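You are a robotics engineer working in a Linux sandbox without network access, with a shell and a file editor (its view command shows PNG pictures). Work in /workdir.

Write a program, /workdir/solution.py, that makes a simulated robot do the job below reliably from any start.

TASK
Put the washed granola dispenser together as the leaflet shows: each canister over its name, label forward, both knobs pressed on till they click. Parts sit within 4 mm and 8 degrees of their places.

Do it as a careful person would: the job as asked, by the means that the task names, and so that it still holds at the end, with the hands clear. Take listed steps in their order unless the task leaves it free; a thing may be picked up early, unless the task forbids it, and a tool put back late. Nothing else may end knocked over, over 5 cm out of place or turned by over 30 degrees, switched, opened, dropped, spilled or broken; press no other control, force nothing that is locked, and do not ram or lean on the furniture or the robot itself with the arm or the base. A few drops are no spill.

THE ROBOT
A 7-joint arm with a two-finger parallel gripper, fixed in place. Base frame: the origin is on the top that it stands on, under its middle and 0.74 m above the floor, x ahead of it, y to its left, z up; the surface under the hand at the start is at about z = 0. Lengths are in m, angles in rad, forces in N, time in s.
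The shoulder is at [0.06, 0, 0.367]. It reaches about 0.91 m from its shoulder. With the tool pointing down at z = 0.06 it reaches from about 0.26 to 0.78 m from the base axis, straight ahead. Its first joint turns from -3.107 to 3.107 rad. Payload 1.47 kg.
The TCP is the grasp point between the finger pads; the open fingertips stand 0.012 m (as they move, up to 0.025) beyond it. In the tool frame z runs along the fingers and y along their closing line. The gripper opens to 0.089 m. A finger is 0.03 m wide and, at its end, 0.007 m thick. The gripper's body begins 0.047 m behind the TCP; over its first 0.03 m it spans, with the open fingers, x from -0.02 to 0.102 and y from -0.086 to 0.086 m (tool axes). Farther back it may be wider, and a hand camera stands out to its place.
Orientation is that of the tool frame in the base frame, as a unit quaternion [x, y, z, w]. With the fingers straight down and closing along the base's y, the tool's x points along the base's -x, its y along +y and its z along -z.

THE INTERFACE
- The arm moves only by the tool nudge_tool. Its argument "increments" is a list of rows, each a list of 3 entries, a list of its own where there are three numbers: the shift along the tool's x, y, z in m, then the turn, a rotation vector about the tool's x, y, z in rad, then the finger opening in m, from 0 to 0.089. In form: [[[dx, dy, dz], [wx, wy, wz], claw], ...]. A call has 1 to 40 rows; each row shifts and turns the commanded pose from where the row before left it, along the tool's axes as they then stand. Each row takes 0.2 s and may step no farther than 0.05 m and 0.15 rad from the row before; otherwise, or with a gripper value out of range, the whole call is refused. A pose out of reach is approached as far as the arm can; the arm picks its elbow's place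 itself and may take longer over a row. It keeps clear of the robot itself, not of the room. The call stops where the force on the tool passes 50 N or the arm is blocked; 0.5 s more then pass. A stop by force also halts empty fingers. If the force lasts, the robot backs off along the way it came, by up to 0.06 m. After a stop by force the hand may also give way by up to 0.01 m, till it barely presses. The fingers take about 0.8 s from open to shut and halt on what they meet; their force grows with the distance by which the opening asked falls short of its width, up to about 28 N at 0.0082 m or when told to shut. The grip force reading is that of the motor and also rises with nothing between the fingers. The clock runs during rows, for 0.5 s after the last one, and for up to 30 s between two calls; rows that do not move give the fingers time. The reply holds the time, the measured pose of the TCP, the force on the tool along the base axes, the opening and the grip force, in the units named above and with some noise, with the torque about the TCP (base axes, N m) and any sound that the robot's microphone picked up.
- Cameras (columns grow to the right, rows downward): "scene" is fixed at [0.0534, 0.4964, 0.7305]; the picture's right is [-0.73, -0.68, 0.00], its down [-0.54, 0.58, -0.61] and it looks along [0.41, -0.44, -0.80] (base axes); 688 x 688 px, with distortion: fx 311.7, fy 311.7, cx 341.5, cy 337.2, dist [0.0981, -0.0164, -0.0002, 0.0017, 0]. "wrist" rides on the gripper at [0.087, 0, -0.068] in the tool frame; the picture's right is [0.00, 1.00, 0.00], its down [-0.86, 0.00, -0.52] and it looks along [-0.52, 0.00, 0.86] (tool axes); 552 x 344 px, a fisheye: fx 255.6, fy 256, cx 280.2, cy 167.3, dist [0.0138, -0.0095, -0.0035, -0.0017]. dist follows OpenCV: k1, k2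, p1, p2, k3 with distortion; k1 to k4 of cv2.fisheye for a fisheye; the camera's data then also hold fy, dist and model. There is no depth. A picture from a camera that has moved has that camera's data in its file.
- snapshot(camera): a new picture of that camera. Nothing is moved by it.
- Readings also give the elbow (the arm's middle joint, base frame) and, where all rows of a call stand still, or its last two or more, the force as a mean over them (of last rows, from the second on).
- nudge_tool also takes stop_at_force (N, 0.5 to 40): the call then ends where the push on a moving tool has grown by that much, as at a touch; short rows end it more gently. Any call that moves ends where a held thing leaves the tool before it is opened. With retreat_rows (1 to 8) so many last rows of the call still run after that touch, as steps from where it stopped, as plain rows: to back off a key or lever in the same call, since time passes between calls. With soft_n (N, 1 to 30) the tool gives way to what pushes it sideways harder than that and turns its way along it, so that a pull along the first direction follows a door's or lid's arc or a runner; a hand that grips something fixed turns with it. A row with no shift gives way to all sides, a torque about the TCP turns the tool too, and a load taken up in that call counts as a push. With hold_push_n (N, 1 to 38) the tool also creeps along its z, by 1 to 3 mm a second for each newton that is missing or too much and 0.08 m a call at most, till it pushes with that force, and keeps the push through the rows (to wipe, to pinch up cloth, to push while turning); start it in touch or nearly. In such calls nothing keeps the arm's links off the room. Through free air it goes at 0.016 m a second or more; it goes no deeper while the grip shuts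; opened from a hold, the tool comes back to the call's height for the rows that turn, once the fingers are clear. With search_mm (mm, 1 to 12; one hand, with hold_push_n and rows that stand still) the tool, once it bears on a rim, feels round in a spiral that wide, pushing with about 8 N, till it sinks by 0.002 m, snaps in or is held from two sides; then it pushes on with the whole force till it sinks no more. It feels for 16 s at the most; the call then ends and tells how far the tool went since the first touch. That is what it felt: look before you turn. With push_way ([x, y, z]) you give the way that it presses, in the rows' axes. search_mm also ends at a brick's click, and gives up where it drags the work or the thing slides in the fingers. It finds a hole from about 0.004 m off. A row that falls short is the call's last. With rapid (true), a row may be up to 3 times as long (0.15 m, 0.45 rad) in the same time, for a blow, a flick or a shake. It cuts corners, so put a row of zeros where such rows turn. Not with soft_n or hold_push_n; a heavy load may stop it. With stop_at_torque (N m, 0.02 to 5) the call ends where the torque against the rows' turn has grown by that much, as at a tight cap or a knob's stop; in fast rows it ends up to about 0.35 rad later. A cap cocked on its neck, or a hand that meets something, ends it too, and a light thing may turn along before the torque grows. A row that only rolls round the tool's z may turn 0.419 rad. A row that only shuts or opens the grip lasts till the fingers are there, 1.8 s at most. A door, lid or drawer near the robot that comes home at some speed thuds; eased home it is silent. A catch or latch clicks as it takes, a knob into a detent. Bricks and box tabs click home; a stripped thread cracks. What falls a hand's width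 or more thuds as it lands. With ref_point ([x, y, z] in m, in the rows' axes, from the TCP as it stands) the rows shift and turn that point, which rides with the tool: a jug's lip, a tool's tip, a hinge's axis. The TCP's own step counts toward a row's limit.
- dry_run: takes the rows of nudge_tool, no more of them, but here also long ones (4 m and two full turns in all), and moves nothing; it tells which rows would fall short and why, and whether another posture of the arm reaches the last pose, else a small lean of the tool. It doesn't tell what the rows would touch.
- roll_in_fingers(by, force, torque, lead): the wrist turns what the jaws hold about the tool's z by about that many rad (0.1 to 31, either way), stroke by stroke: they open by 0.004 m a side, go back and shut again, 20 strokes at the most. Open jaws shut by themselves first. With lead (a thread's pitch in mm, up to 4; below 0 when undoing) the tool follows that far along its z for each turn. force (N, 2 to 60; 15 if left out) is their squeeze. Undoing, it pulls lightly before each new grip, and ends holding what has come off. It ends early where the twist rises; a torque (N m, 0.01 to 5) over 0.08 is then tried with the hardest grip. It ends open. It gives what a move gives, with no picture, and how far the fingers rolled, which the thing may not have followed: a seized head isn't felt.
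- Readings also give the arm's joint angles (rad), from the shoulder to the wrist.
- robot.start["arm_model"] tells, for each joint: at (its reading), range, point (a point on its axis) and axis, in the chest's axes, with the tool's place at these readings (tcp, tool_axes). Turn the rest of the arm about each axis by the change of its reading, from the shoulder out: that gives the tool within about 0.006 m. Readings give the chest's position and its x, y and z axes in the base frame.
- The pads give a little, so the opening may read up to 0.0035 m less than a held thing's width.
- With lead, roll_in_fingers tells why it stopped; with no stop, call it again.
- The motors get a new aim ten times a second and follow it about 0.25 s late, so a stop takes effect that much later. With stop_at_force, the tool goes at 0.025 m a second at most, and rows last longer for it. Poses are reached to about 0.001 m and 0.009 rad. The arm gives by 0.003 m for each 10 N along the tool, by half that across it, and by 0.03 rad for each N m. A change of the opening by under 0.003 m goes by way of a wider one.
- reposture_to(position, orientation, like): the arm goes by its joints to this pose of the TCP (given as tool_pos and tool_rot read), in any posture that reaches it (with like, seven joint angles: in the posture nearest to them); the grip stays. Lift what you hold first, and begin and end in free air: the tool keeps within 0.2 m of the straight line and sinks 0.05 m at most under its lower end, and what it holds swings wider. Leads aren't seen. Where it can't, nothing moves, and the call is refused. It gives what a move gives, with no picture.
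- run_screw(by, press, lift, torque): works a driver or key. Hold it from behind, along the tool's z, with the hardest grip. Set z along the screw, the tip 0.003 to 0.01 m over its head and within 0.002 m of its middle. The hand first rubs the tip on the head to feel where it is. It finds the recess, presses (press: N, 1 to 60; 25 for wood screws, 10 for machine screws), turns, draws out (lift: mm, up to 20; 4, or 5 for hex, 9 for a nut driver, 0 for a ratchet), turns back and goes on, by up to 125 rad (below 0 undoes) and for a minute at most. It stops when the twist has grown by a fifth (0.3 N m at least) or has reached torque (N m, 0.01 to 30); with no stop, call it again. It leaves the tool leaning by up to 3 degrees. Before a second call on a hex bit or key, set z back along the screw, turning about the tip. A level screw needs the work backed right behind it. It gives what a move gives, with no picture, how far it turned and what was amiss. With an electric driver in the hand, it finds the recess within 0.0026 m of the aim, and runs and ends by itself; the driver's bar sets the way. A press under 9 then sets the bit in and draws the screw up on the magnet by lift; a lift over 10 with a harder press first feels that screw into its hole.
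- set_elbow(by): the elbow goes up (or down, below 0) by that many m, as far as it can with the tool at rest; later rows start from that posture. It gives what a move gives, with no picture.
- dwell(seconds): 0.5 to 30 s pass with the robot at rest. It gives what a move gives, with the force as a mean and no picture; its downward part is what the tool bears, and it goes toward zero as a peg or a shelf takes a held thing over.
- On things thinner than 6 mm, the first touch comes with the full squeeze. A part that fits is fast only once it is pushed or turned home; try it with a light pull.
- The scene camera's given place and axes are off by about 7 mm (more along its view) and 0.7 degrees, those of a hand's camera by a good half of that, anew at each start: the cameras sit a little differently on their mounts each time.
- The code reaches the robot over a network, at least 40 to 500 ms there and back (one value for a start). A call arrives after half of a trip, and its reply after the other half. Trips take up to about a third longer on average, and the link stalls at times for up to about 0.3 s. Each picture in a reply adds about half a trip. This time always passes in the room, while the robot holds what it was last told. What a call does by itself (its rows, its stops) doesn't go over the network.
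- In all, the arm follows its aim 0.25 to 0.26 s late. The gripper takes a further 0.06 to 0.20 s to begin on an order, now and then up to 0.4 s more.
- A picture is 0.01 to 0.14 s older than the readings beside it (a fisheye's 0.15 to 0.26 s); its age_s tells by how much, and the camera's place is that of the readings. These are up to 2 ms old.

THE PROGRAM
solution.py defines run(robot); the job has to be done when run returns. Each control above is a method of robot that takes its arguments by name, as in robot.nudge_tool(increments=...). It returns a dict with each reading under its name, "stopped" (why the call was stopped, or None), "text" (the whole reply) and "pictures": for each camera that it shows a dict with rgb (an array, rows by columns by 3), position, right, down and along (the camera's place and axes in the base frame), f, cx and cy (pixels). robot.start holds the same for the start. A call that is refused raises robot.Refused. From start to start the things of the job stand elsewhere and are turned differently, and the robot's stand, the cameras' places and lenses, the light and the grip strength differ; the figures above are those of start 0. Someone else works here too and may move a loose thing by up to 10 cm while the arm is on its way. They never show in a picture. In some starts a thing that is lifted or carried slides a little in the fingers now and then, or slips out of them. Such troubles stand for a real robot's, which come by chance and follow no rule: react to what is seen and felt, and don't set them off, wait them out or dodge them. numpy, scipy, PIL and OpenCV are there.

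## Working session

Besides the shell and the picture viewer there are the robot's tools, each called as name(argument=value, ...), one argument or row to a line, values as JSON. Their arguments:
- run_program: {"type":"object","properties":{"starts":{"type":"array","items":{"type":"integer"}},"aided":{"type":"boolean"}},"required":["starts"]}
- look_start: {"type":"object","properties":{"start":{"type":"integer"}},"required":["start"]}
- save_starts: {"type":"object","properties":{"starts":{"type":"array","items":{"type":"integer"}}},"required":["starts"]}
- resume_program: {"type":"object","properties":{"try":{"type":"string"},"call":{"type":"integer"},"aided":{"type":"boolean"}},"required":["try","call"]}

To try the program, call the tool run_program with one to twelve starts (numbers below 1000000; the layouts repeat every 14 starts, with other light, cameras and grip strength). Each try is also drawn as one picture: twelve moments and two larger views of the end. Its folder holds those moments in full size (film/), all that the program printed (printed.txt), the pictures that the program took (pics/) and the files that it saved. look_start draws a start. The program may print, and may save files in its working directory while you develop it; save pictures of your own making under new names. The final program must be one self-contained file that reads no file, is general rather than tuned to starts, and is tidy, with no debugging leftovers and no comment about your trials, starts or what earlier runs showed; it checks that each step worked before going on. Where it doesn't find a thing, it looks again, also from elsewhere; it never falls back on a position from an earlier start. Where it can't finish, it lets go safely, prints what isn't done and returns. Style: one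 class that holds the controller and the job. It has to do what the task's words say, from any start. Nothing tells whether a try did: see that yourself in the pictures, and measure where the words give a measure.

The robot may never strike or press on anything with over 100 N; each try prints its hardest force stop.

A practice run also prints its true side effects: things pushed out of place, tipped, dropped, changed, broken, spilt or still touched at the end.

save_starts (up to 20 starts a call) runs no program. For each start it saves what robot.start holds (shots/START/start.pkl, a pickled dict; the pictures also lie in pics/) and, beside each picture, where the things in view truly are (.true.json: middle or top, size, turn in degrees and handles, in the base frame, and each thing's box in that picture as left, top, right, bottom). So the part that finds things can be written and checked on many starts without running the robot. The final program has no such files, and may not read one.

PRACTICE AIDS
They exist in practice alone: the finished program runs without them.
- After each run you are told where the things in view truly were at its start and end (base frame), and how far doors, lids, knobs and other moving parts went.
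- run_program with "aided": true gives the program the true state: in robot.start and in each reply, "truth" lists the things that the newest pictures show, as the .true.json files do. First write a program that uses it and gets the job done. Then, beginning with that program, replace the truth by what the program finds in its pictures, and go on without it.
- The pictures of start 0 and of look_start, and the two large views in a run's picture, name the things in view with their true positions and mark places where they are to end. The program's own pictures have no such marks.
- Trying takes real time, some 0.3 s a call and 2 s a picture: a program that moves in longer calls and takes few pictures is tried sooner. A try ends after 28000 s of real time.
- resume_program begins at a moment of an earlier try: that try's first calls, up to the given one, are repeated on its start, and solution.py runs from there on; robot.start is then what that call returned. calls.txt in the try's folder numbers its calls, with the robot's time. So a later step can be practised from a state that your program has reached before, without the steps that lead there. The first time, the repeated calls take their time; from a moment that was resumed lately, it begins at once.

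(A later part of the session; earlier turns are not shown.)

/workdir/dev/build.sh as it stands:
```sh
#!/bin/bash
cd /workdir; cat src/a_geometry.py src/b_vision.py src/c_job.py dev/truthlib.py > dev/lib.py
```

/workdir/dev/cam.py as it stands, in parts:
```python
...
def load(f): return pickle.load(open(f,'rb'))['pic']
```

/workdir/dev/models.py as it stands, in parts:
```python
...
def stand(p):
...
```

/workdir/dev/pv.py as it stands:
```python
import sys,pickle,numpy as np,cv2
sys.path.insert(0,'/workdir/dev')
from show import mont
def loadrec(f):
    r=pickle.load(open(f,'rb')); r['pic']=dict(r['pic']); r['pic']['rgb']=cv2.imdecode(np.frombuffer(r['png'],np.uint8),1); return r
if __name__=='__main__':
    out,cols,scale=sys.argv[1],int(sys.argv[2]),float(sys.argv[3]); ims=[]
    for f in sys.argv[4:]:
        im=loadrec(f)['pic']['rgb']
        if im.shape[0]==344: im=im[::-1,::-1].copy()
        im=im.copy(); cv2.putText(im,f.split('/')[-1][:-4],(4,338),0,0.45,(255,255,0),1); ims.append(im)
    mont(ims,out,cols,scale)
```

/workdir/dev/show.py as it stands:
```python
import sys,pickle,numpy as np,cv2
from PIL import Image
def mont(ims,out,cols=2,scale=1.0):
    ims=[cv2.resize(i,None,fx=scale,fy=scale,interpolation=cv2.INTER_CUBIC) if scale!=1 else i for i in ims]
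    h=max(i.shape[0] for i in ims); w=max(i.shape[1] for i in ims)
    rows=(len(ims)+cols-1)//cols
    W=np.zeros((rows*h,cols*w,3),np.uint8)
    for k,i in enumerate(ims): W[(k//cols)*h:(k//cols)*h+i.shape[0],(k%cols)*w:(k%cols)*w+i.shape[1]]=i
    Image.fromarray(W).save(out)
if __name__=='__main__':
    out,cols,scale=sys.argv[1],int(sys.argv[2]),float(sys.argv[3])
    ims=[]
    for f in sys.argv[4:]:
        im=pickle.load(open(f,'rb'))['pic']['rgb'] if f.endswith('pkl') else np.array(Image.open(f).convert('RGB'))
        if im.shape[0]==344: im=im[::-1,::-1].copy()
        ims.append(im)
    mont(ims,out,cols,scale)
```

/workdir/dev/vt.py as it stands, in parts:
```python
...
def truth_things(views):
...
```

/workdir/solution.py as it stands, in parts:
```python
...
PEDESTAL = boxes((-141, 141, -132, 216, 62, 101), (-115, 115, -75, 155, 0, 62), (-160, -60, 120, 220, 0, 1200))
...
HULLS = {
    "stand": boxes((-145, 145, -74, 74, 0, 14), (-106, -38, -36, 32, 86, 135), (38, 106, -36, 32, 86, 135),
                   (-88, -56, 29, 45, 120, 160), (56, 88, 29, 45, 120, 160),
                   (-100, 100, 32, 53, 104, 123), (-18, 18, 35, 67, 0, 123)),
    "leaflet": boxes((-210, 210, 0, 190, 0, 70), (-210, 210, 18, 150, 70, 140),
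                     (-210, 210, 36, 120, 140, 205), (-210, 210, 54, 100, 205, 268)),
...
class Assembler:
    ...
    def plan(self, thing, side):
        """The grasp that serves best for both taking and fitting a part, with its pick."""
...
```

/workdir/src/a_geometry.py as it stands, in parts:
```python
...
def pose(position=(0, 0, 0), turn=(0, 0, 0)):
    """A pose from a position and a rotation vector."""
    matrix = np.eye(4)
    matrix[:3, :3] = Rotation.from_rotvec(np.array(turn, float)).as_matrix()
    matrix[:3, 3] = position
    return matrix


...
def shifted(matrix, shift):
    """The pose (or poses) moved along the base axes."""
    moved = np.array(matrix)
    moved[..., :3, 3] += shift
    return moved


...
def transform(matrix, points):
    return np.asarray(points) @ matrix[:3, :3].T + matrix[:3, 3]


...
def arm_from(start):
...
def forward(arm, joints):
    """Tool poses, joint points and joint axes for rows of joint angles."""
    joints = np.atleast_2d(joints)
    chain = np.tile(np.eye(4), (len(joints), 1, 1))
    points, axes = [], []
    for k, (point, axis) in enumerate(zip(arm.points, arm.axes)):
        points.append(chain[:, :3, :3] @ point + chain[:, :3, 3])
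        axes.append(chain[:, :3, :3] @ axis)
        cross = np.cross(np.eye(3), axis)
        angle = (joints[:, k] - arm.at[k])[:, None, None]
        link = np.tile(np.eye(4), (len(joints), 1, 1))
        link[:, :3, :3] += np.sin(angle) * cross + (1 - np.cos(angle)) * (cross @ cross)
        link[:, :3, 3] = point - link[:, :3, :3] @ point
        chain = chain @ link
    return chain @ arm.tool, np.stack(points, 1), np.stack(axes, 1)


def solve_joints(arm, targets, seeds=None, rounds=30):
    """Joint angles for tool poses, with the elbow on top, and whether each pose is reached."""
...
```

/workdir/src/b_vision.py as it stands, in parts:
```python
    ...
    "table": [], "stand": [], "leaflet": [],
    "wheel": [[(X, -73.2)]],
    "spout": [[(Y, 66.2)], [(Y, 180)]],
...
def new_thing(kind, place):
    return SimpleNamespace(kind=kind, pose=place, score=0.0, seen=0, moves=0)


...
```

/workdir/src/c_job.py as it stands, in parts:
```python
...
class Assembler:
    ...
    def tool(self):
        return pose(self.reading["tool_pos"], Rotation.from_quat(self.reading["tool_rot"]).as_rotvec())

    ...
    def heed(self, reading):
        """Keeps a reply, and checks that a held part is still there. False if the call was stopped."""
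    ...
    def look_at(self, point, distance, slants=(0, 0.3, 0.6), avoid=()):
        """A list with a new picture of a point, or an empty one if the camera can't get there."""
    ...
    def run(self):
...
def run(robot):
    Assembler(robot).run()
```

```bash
        pivot = transform(steady.pose, middle_of(thing.kind))
        refine([view], [steady], [freedom(view.tool, [0.0003] * 3, (0.003, 0.005, 0.003), pivot)], others)
        turn = 0.0015 / max(size_of(thing.kind), 0.04)
        search_near([view], slid, freedom(view.tool, (0.0015, 0, 0.0015), (0, turn, 0), pivot),
                    (11, 0, 10, 0, int(0.2 / turn), 0), others)
        refine([view], [slid], [freedom(view.tool, (0.002, 0.0003, 0.002), (0.008, 0.03, 0.008), pivot)], others,
               reaches=(3, 3, 2.5, 2, 1.5))
        moved = likeness(slid) > likeness(steady) + margin
        if moved and adopt:
            thing.as_gripped = thing.in_hand = inverse(view.tool) @ slid.pose
        elif adopt and likeness(steady) > 0.6:
            thing.in_hand = inverse(view.tool) @ steady.pose
        return moved

    def is_seated(self, thing, side, views):
        """Measures a part on the stand, and tells whether it sits in its place."""
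        kind, others = thing.kind, without(self.things, thing)
        seat, spin = self.seat(kind, side), 1.0 if kind == "wheel" else 0.0
        pivot, best = transform(seat, middle_of(kind)), new_thing(kind, thing.pose)
        search_near(views, best, freedom(seat, [0.001] * 3, (0, 0.07, 0.02), pivot), (2, 2, 0, 0, int(7 * spin), 1), others)
        refine(views, [best], [freedom(seat, (0.001, 0.001, 0.0005), (0.005, 0.005 + 0.05 * spin, 0.02), pivot)], others)
        if likeness(best) < 0.85:
            astray = new_thing(kind, shifted(best.pose, seat[:3, 2] * 0.014))
            turn = 0.0025 / size_of(kind)
            search_near(views, astray, freedom(seat, [0.0025] * 3, [turn] * 3, pivot), (3, 3, 7, 4, 4, 1), others)
            refine(views, [astray], [freedom(seat, [0.002] * 3, [0.05] * 3, pivot)], others)
            if likeness(astray) > max(likeness(best) + 0.15, 0.7):
                best = astray
        thing.pose, thing.score = nearest_twin(kind, best.pose, seat), best.score
        if likeness(best) < 0.4:
            self.forget(thing, seat)
            return False
        distance, angle = misfit(kind, thing.pose, seat)
        return distance < 0.004 and angle < 0.1

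    # ---- handling

    def take(self, thing, plan):
        """Grips a part and lifts it. It is looked at from above and again between the fingers."""
        self.grip(plan.site.width + SLACK)
        self.travel(self.route_to(plan.joints), plan.path[-1])
        path = plan.path
        try:
            for stops in ((1, 0), ()):
                change = self.follow_part(thing)
                distance, angle = gap_between(path[0], change @ path[0]) if change is not None else (1, 1)
                if distance > (0.006 if stops else 0.003) or angle > 0.14:
                    raise RuntimeError(f"the {thing.kind} is not where it was")
                path = change @ path
                if not all(self.feel_way(path[stop]) for stop in stops):
                    self.tried_grasps.append(path[0])
                    raise RuntimeError(f"the fingers met something on their way to the {thing.kind}")
                self.settle(path[0])
            self.grip(0)
            self.tried_grasps.append(path[0])
            if abs(self.reading["opening"] - plan.site.width) > min(0.004, 0.6 * plan.site.width):
                self.grip(plan.site.width + SLACK)
                raise RuntimeError(f"the fingers did not close on the {thing.kind}")
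        except RuntimeError:
            self.withdraw(path)
            raise
        self.held, thing.site = thing, plan.site
        thing.in_hand = thing.as_gripped = plan.in_hand
        self.move(path[1], 0.005)
        if not self.move(path[-1]):
            raise RuntimeError(f"the {thing.kind} could not be lifted")

    def withdraw(self, path):
        """Leaves the work along the rest of a path."""
        if gap_between(self.tool, path[-1])[0] > gap_between(path[1], path[-1])[0]:
            self.move(path[1], 0.005)
        self.move(path[-1], 0.01)

    def put_down(self):
        """Sets the held part down in the open, as upright as the hand can."""
        thing = self.held
        self.has_slid(self.look(), 0.08, adopt=True)
        spots, fingers = self.free_spots(thing), box_points(finger_boxes(thing.site.width), 0.05)
        for rest in sorted(RESTS[thing.kind], key=lambda rest: -rest[2, 2]):
            lowest = transform(rest @ inverse(thing.in_hand), fingers)[:, 2].min()
            plan = self.plan_put(thing, shifted(rest, Z * max(0.001 - lowest, 0)), thing.in_hand, thing.site.width, spots)
            if lowest > -0.012 and np.isfinite(plan.cost):
                break
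        else:
            raise RuntimeError(f"there is no place to set the {thing.kind} down")
        self.travel(self.route_to(plan.joints), plan.path[-1])
        self.feel_way(plan.path[1])
        self.feel_way(plan.path[0], 0.0015)
        self.held, thing.pose = None, shifted(plan.place, Z * min(lowest - 0.001, 0))
        thing.moves += 1
        self.grip(thing.site.width + SLACK)
        self.withdraw(plan.path)
        self.follow_part(thing)

    def press_home(self, kind, goal, way):
        """Feels a part into its seat from just before it. A knob has to click."""
        self.clicked = False
        beyond = {"spout": 0.0, "knob": 0.006}.get(kind, 0.003)
        for force in (4, 6, 8, 10) if kind == "knob" else (3, 4):
            self.move(shifted(goal, -way * beyond), 0.0006 if kind == "knob" else 0.001, touch=force)
            left = (self.tool - goal)[:3, 3] @ way
            if self.clicked if kind == "knob" else left < 0.002:
                return True
            if kind == "knob" and left > 0.012 and force > 4:
                break
        return False

    def insert(self, side):
        """Brings the held part to its seat, lets go of it there and draws back."""
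        thing, kind, width = self.held, self.held.kind, self.held.site.width
        plan = self.plan_fit(kind, side, thing.in_hand, width)
        self.travel(self.route_to(plan.joints) if np.isfinite(plan.cost) else None, plan.hover)
        for attempt, probe in enumerate(PROBES):
            view = self.look()
            self.has_slid(view, 0.08, adopt=True)
            self.follow_stand([view])
            fingers = transform(inverse(thing.in_hand), box_points(finger_boxes(width), 0.05))
            if kind != "spout" and any((fingers @ floor[:3]).min() + floor[3] < -0.003 for floor in thing.site.floors):
                raise RuntimeError(f"the {kind} has slid too deep into the fingers")
            seat = self.seat(kind, side)
            goal, way = seat @ pose(probe) @ plan.spin @ inverse(thing.in_hand), seat[:3, 2]
            goal = shifted(goal, way * self.release_height(kind, goal, width))
            hover, entry = shifted(goal, way * HOVER[kind]), shifted(goal, way * ENTRY[kind])
            if gap_between(self.tool, hover)[0] > 0.03:
                raise RuntimeError("the stand is not where it was")
            self.move(hover, 0.005)
            if self.feel_way(entry):
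                self.settle(entry)
                slid = attempt < 3 and self.has_slid(self.look(), 0.15, adopt=False)
                if not slid and self.press_home(kind, goal, way):
                    self.held, thing.pose = None, nearest_twin(kind, seat @ pose(probe) @ plan.spin, seat)
                    self.grip(width + RELEASE)
                    self.move(shifted(self.tool, way * HOVER[kind]), 0.008)
                    return
            self.move(shifted(self.tool, way * ((hover - self.tool)[:3, 3] @ way)), 0.006)
        raise RuntimeError(f"the {kind} would not go in")

    def inspect(self, thing, side):
        """Checks a part that has been let go on the stand, and measures the housing that carries it."""
        top = transform(thing.pose, middle_of(thing.kind)) + Z * middle_of(thing.kind)[2]
        views = [self.look()]
        views += self.look_at(top, 0.22, (0.3, 0, 0.6), views)
        self.follow_stand(views)
        if thing.kind in ("wheel", "knob"):
            self.confirm(self.fitted["housing", side], side, views)
        self.confirm(thing, side, views)

    def confirm(self, thing, side, views):
        self.fitted.pop((thing.kind, side), None)
        if not self.is_seated(thing, side, views):
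            raise RuntimeError(f"the {thing.kind} does not sit in its place")
        self.fitted[thing.kind, side] = thing

    # ---- the job

    def open_places(self):
        """The places still to be filled, in order; the side farther from the arm comes first."""
        far = 1 if self.stand.pose[:3, 0] @ self.stand.pose[:3, 3] > 0 else -1
        return [(kind, side) for kind in STEPS for side in (far, -far) if (kind, side) not in self.fitted]

    def parts_for(self, kind, side):
        """The loose parts that suit a place: a canister's label has the colour of its name on the stand."""
        parts = [thing for thing in self.loose() if thing.kind == kind]
        if kind != "canister":
            return [thing for thing in parts if self.on_stand(thing)] or parts
        both = sorted((thing for thing in self.things if thing.kind == kind), key=lambda thing: thing.redness)
        return [thing for thing in parts if len(both) == 2 and thing is both[side == self.red_side]]

    def bring_out(self, thing):
        """Moves a part that can't be fitted from where it lies, or else a part that is in its way."""
        plan = self.plan_move(thing)
        for other in sorted(without(self.loose(), thing), key=lambda other: room_between(thing, other))[:3]:
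            if plan is None and room_between(thing, other) < 0.12 and other.moves < 2:
                plan = self.plan_move(other)
                if plan:
                    thing = other
        if plan is None:
            raise RuntimeError(f"the {thing.kind} is out of reach")
        self.take(thing, plan)
        self.put_down()

    def lids_cut_off(self):
        """The lids that would be hard to reach once the canisters stand on the dispenser."""
        things = self.things
        self.things = ([thing for thing in things if thing.kind != "canister"]
                       + [new_thing("canister", self.seat("canister", side)) for side in (-1, 1)])
        lids = [thing for thing in self.loose() if thing.kind == "lid" and not thing.moves]
        plans = [self.plan_grasp(lid, lambda site: [], lambda grasp: fitting_cost("lid", grasp), lambda *_: 0) for lid in lids]
        self.things = things
        return [lid for lid, plan in zip(lids, plans) if plan is None or plan.cost > 2.5]

    def advance(self):
        """Does the next thing that brings the job forward."""
        if self.held:
            return self.put_down()
        kind, side = self.open_places()[0]
        if self.lost_at or kind in self.missing():
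            self.grip(FULL_OPENING)
            self.search()
        parts = self.parts_for(kind, side)
        if not parts:
            raise RuntimeError(f"a {kind} is nowhere to be seen")
        if kind == "canister" and (kind, -side) not in self.fitted:
            for lid in self.lids_cut_off():
                lid.moves += 1
                return self.bring_out(lid)
        plans = [(self.plan_take_and_fit(thing, side), thing) for thing in parts]
        plan, thing = min(plans, key=lambda pair: pair[0].cost if pair[0] else np.inf)
        if plan is None or (plan.cost > 7 and not thing.moves and self.plan_move(thing)):
            return self.bring_out(thing)
        self.take(thing, plan)
        self.insert(side)
        self.inspect(thing, side)
        return None

    def let_go(self):
        """Lowers a part that is still held onto whatever is under it."""
        if self.held:
            self.move(shifted(self.tool, -Z * self.tool[2, 3]), 0.004, touch=4)
            width, self.held = self.held.site.width, None
            self.grip(width + SLACK)
            self.move(shifted(self.tool, Z * 0.08), 0.008)

    def run(self):
        tries = {}
        try:
            self.survey()
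            while self.open_places():
                place = self.open_places()[0]
                tries[place] = tries.get(place, 0) + 1
                if tries[place] > 14:
                    break
                try:
                    self.advance()
                except (RuntimeError, self.robot.Refused) as setback:
                    print(f"Setback: {setback}.")
            if self.held:
                self.put_down()
            self.look_at(transform(self.stand.pose, (0, 0, 0.2)), 0.35, (0.5, 0.3, 0))
        except (RuntimeError, self.robot.Refused) as setback:
            print(f"Giving up: {setback}.")
            self.let_go()
        left = [f"{'left' if side < 0 else 'right'} {kind}" for kind in STEPS for side in (-1, 1)
                if (kind, side) not in self.fitted]
        print(f"Not done: {', '.join(left)}." if left else "The dispenser is put together.")


def run(robot):
    Assembler(robot).run()
E
python - <<'E'
s=open('/workdir/src/a_geometry.py').read()
s=s.replace('''    room = np.minimum(joints - arm.limits[:, 0], arm.limits[:, 1] - joints).min(axis=1)
    return joints, (np.linalg.norm(error, axis=1) < 0.001) & (room > 0.12)
''','''    return joints, (np.linalg.norm(error, axis=1) < 0.001) & (joint_room(arm, joints).min(axis=1) > 0.12)


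def joint_room(arm, joints):
    return np.minimum(joints - arm.limits[:, 0], arm.limits[:, 1] - joints)
''').replace('''    room = np.minimum(joints - arm.limits[:, 0], arm.limits[:, 1] - joints)
    return (4 *''','''    room = joint_room(arm, joints)
    return (4 *''')
open('/workdir/src/a_geometry.py','w').write(s)
E
bash dev/build.sh; cd dev; python -c "
import lib
from lib import *
for k in STEPS:
  for r in RESTS[k]:
    z=np.sort(transform(r,MODELS[k].corners)[:,2]); c=transform(r,MODELS[k].corners); low=c[c[:,2]<0.0006]; print(k,round(np.degrees(np.arccos(r[2,2]))),'support x',np.round(1000*low[:,0].min()),np.round(1000*low[:,0].max()),'y',np.round(1000*low[:,1].min()),np.round(1000*low[:,1].max()))
"
```

```text
spout 0 support x -16.0 16.0 y -16.0 16.0
spout 66 support x -11.0 20.0 y -27.0 27.0
spout 180 support x -29.0 29.0 y -29.0 29.0
housing 0 support x -29.0 29.0 y -29.0 29.0
housing 90 support x -29.0 29.0 y -25.0 25.0
housing 90 support x -25.0 25.0 y -29.0 29.0
housing 180 support x -29.0 29.0 y -29.0 29.0
wheel 0 support x -10.0 10.0 y -24.0 24.0
wheel 73 support x -3.0 3.0 y 5.0 7.0Traceback (most recent call last):
  File "<string>", line 6, in <module>
    z=np.sort(transform(r,MODELS[k].corners)[:,2]); c=transform(r,MODELS[k].corners); low=c[c[:,2]<0.0006]; print(k,round(np.degrees(np.arccos(r[2,2]))),'support x',np.round(1000*low[:,0].min()),np.round(1000*low[:,0].max()),'y',np.round(1000*low[:,1].min()),np.round(1000*low[:,1].max()))
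                                                                                                                                                                                   ~~~~~~~~~~~~^^
    return umr_minimum(a, axis, None, out, keepdims, initial, where)
ValueError: zero-size array to reduction operation minimum which has no identity
```

```bash
cd /workdir; sed -i 's/(X, -73.2)/(X, -70.6)/' src/b_vision.py; bash dev/build.sh; cd dev; cat > kin.py <<'E'
from vt import *
HE=pickle.load(open('he.pkl','rb'))
class Fake:
    class Refused(Exception): pass
    def __init__(s,S):
        s.start=S; s.arm=arm_from(S); s.q=np.array(S['joint angles']); s.T=pose(S['tool_pos'],Rotation.from_quat(S['tool_rot']).as_rotvec()); s.op=0.089; s.w=0; s.bad=0
    def rd(s): return {'tool_pos':s.T[:3,3],'tool_rot':Rotation.from_matrix(s.T[:3,:3]).as_quat(),'joint angles':s.q.copy(),'opening':max(s.op,s.w),'stopped':None,'text':'heard: snap'}
    def nudge_tool(s,increments,**k):
        for d,w,c in increments: s.T=s.T@pose(d,w); s.op=c
        q,ok=solve_joints(s.arm,s.T[None],s.q[None]); s.q=q[0]; s.bad+=not ok[0]
        return s.rd()
    def reposture_to(s,position,orientation,like):
        s.T=pose(position,Rotation.from_quat(orientation).as_rotvec()); s.q=solve_joints(s.arm,s.T[None],np.array([like]))[0][0]; return s.rd()
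    def dwell(s,seconds): return s.rd()
class K(Assembler):
    out=''
    def survey(s):
        s.things=[new_thing(t.kind,t.pose) for t in s.truth]
        for t,u in zip(s.things,s.truth): t.redness=u.colour=='orange'
        s.stand=[t for t in s.things if t.kind=='stand'][0]; s.table=new_thing('table',s.stand.pose@pose((0,0.055,0))); s.red_side=-1; s.unexplored_height=0
        s.robot.T=shifted(s.robot.T,Z*0.1); s.heed(s.robot.nudge_tool([])); s.look_at(transform(s.stand.pose,(0,0,0.11)),0.3)
    def look(s): return SimpleNamespace(camera=s.tool@s.mount)
    def follow_part(s,t): return np.eye(4)
    def follow_stand(s,v): pass
    def has_slid(s,*a,**k): return False
    def is_seated(s,t,side,views):
        if len(views)<2: s.out+='(noview)'
        return True
    def take(s,thing,plan):
        s.robot.w=plan.site.width; s.out+=' %s%.1f/%d'%(thing.kind[:2],plan.cost,np.degrees(np.arccos(-plan.path[0][2,2]))); super().take(thing,plan)
    def put_down(s): s.out+='>put'; super().put_down()
    def route_to(s,g):
        t0=time.time(); r=super().route_to(g)
        if time.time()-t0>3 or r is None: s.out+='[rt %s %.0fs]'%(r and len(r),time.time()-t0)
        return r
def layout(i):
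    d=[d for d in sorted(HE) if int(d[-2:])%14==i][0]
    V=[SimpleNamespace(rec=pickle.load(open(f,'rb'))) for f in sorted(glob.glob(d+'/p00[0-7]_*.pkl'))]
    return truth_things(V)
if __name__=='__main__':
  for i in map(int,sys.argv[1:]):
    R=Fake(pickle.load(open(f'../shots/{i}/start.pkl','rb'))); k=K(R); k.truth=layout(i); t0=time.time()
    import io,contextlib,collections; b=io.StringIO()
    with contextlib.redirect_stdout(b): k.run()
    print(i,k.out,dict(collections.Counter(b.getvalue().strip().split('\n'))),'bad',R.bad,'%.0fs'%(time.time()-t0),flush=True)
E
(timeout 550 python kin.py 0 1 2 3 4 5 6 > o0.txt 2>&1 & timeout 550 python kin.py 7 8 9 10 11 12 13 > o1.txt 2>&1; wait); cat o0.txt o1.txt
```

```text
0  sp0.6/0 sp0.8/8 ho0.0/0 ho2.4/0 wh0.8/0 wh1.5/7 kn1.2/56 kn3.0/31 ca1.0/15 ca0.7/0 li0.8/16 li1.6/40[rt 3 3s] {'The dispenser is put together.': 1} bad 1 54s
/workdir/dev/kin.py:30: RuntimeWarning: invalid value encountered in arccos
  s.robot.w=plan.site.width; s.out+=' %s%.1f/%d'%(thing.kind[:2],plan.cost,np.degrees(np.arccos(-plan.path[0][2,2]))); super().take(thing,plan)
Traceback (most recent call last):
  File "/workdir/dev/kin.py", line 44, in <module>
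    with contextlib.redirect_stdout(b): k.run()
                                        ~~~~~^^
  File "/workdir/dev/lib.py", line 1634, in run
    self.advance()
    ~~~~~~~~~~~~^^
  File "/workdir/dev/lib.py", line 1611, in advance
    self.take(thing, plan)
    ~~~~~~~~~^^^^^^^^^^^^^
  File "/workdir/dev/kin.py", line 30, in take
    s.robot.w=plan.site.width; s.out+=' %s%.1f/%d'%(thing.kind[:2],plan.cost,np.degrees(np.arccos(-plan.path[0][2,2]))); super().take(thing,plan)
                                      ~~~~~~~~~~~~^~~~~~~~~~~~~~~~~~~~~~~~~~~~~~~~~~~~~~~~~~~~~~~~~~~~~~~~~~~~~~~~~~~~~
ValueError: cannot convert float NaN to integer
7  sp0.7/0 sp4.3/31 ho0.0/0 ho0.0/0 wh0.8/0 wh1.7/0 kn1.2/56 kn3.2/31[rt 4 4s] li3.2/31>put ca1.0/15 ca0.7/0 li0.1/0 li0.7/16[rt 4 4s] {'The dispenser is put together.': 1} bad 0 72s
8  sp0.7/0 sp1.1/15 ho0.0/0 ho3.5/40 wh0.8/0 wh2.3/31>put wh1.9/0 kn1.4/47 kn3.1/15 ca1.3/24 ca0.7/0 li1.2/16 li1.9/40 {'The dispenser is put together.': 1} bad 0 54s
9  sp0.6/0 sp0.7/7 ho0.1/0 ho0.3/15 wh0.8/0 li2.6/31>put[rt None 8s]>put[rt 4 5s] {'Setback: there is no clear way.': 1, 'Setback: the wheel is out of reach.': 12, 'Not done: left wheel, left knob, right knob, left canister, right canister, left lid, right lid.': 1} bad 1 31s
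10  sp0.6/0 sp0.7/8 ho0.5/8 ho2.4/0 wh0.8/0 wh5.8/24 kn1.4/47 kn2.3/24 li2.9/32>put[rt 3 3s] ca0.6/0 ca1.0/15 li0.2/0 li0.2/7 {'The dispenser is put together.': 1} bad 0 73s
11  sp0.7/7 sp0.7/7 ho1.1/24[rt 3 4s] kn1.9/15>put li1.7/39[rt 4 3s]>put {'Setback: the housing is out of reach.': 12, 'Not done: left housing, left wheel, right wheel, left knob, right knob, left canister, right canister, left lid, right lid.': 1} bad 0 55s
12  sp0.7/7 sp1.0/7 ho1.1/32 li1.0/32>put wh4.4/32>put kn4.6/40>put {'Setback: the housing is out of reach.': 11, 'Not done: left housing, left wheel, right wheel, left knob, right knob, left canister, right canister, left lid, right lid.': 1} bad 0 50s
/workdir/dev/kin.py:30: RuntimeWarning: invalid value encountered in arccos
  s.robot.w=plan.site.width; s.out+=' %s%.1f/%d'%(thing.kind[:2],plan.cost,np.degrees(np.arccos(-plan.path[0][2,2]))); super().take(thing,plan)
Traceback (most recent call last):
  File "/workdir/dev/kin.py", line 44, in <module>
    with contextlib.redirect_stdout(b): k.run()
                                        ~~~~~^^
  File "/workdir/dev/lib.py", line 1634, in run
    self.advance()
    ~~~~~~~~~~~~^^
  File "/workdir/dev/lib.py", line 1611, in advance
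    self.take(thing, plan)
    ~~~~~~~~~^^^^^^^^^^^^^
  File "/workdir/dev/kin.py", line 30, in take
    s.robot.w=plan.site.width; s.out+=' %s%.1f/%d'%(thing.kind[:2],plan.cost,np.degrees(np.arccos(-plan.path[0][2,2]))); super().take(thing,plan)
                                      ~~~~~~~~~~~~^~~~~~~~~~~~~~~~~~~~~~~~~~~~~~~~~~~~~~~~~~~~~~~~~~~~~~~~~~~~~~~~~~~~~
ValueError: cannot convert float NaN to integer
```

```bash
cd /workdir/dev; sed -i 's/np.arccos(-plan.path\[0\]\[2,2\])/np.arccos(min(1,-plan.path[0][2,2]))/' kin.py; (timeout 550 python kin.py 1 2 3  > o0.txt 2>&1 & timeout 550 python kin.py 4 5 6 13 > o1.txt 2>&1; wait); cat o0.txt o1.txt; cat > t4.py <<'E'
from kin import *
ims=[]
for i in range(14):
    th=layout(i); im=np.full((420,420,3),255,np.uint8); f=lambda p:tuple(np.round([210-p[1]*700,340-p[0]*700]).astype(int))
    for T,H,c in [(np.eye(4),PEDESTAL,(0,0,0))]+[(t.pose,HULLS[t.kind],dict(spout=(0,0,0),housing=(150,120,0),wheel=(255,0,0),knob=(0,0,255),canister=(0,180,180),lid=(150,0,150)).get(t.kind,(120,120,120))) for t in th]:
        for lo,hi in H: cv2.polylines(im,[np.array([f(p) for p in transform(T,[[lo[0],lo[1],0],[hi[0],lo[1],0],[hi[0],hi[1],0],[lo[0],hi[1],0]])])],True,c,1,cv2.LINE_AA)
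    cv2.circle(im,f((0.06,0)),45,(0,0,0)); cv2.putText(im,str(i),(4,20),0,0.7,(255,0,0),2); ims.append(im)
mont([ims[i] for i in (5,6,8,9,10,11,12,13)],'../v/a.png',4,1)
E
python t4.py
```

```text
1  sp0.6/0 sp0.7/0 ho0.1/7 ho0.3/15 wh0.8/0 wh1.1/0 kn1.3/56 kn2.7/15 ca1.5/0>put ca0.6/0 ca0.8/7 li2.1/15[rt 4 7s] {'Setback: the lid is out of reach.': 14, 'Not done: left lid.': 1} bad 0 133s
2  sp0.6/0 sp0.7/7 ho0.4/0 ho1.0/15[rt 4 4s] wh0.8/0 wh1.3/7 kn1.3/47 kn3.3/31 ca0.7/7 ca0.7/0 li1.0/15 li2.2/47[rt 3 5s] {'The dispenser is put together.': 1} bad 0 65s
3  sp0.6/0 sp0.9/7 ho0.1/8 ho0.3/15 wh0.8/0 wh3.0/0 kn1.3/47 kn1.3/56 ca0.6/0 ca0.6/0 li0.9/16 li1.1/32 {'The dispenser is put together.': 1} bad 0 63s
4  sp0.6/0 sp1.0/15 ho0.1/7 ho1.8/24 wh0.8/0 wh1.0/8 kn1.4/56 kn1.7/47 li3.7/32>put[rt 4 5s] ca0.6/0[rt 3 3s] ca1.5/15[rt 5 7s] li0.2/0 li0.5/15 {'The dispenser is put together.': 1} bad 1 88s
5  sp0.7/7 kn2.8/31>put ho3.1/15[rt 4 3s]>put[rt 3 5s] li5.6/15[rt 4 5s]>put wh6.5/31>put wh4.4/32>put {'Setback: the spout is out of reach.': 9, 'Not done: right spout, left housing, right housing, left wheel, right wheel, left knob, right knob, left canister, right canister, left lid, right lid.': 1} bad 1 80s
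6  sp0.6/0 sp0.8/7 ho0.2/15 ca1.5/0>put ca1.8/15>put {'Setback: the housing is out of reach.': 12, 'Not done: left housing, left wheel, right wheel, left knob, right knob, left canister, right canister, left lid, right lid.': 1} bad 1 90s
13  sp0.6/0 sp0.6/0 ho0.2/8 ho3.4/0 wh0.8/0 wh2.0/0 kn1.3/56 kn1.7/48 li4.3/31>put ca0.6/0 ca0.7/7 li0.2/8 li1.3/24[rt 4 4s] {'The dispenser is put together.': 1} bad 0 72s
```

View /workdir/v/a.png

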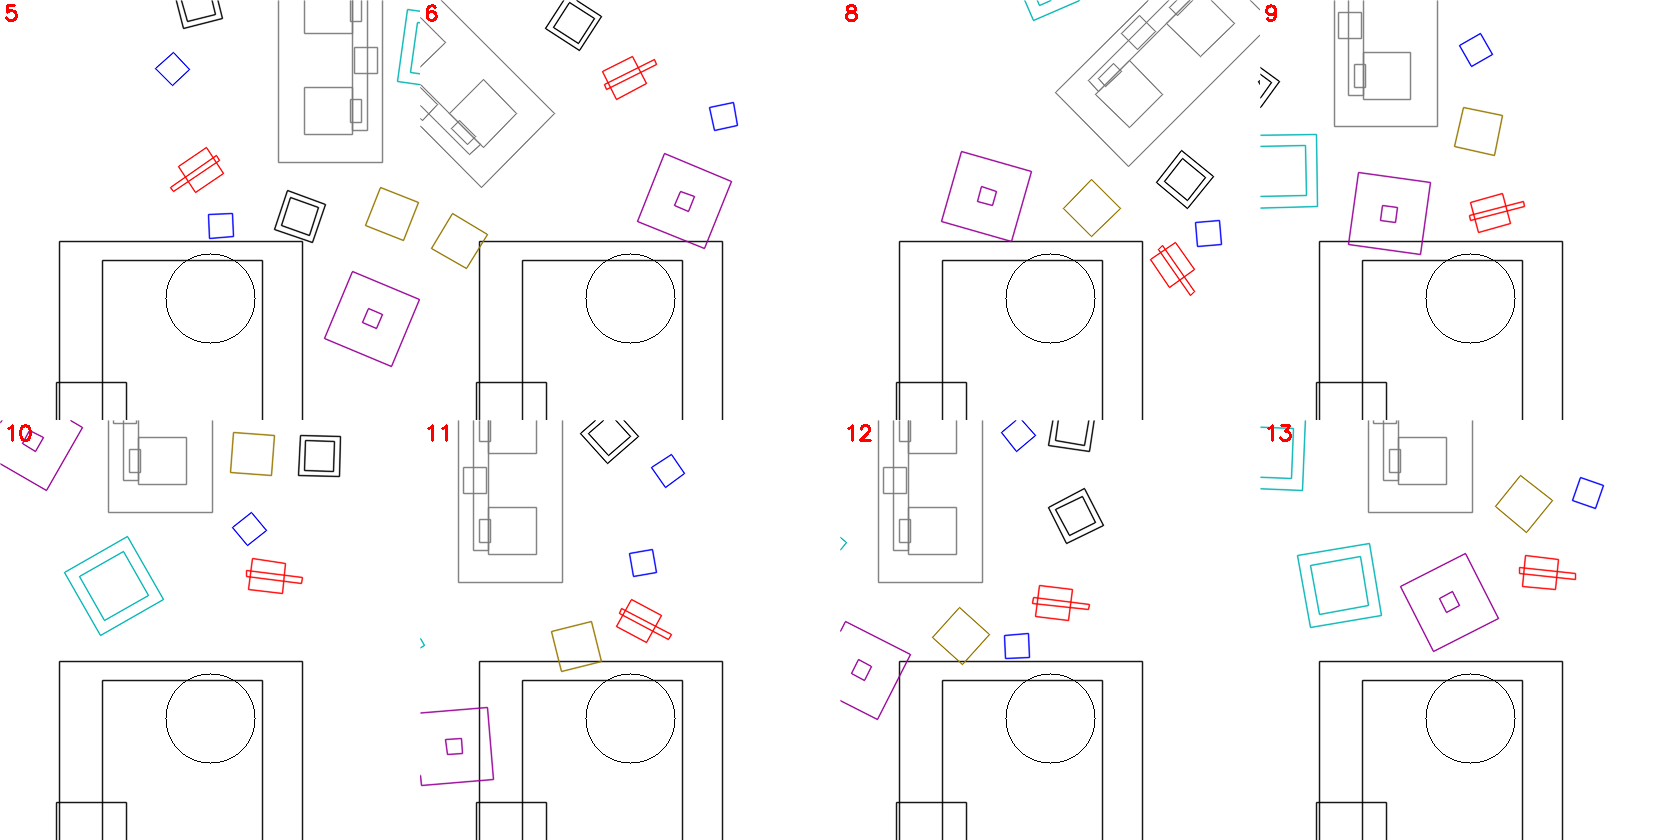

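```bash
cd /workdir; ls; wc src/*
```

```text
dev
log.txt
pics
runs
shots
solution.py
src
src_old
start0
v
  367  2379 17052 src/a_geometry.py
  521  3360 27299 src/b_vision.py
  761  4630 42742 src/c_job.py
 1649 10369 87093 total
```

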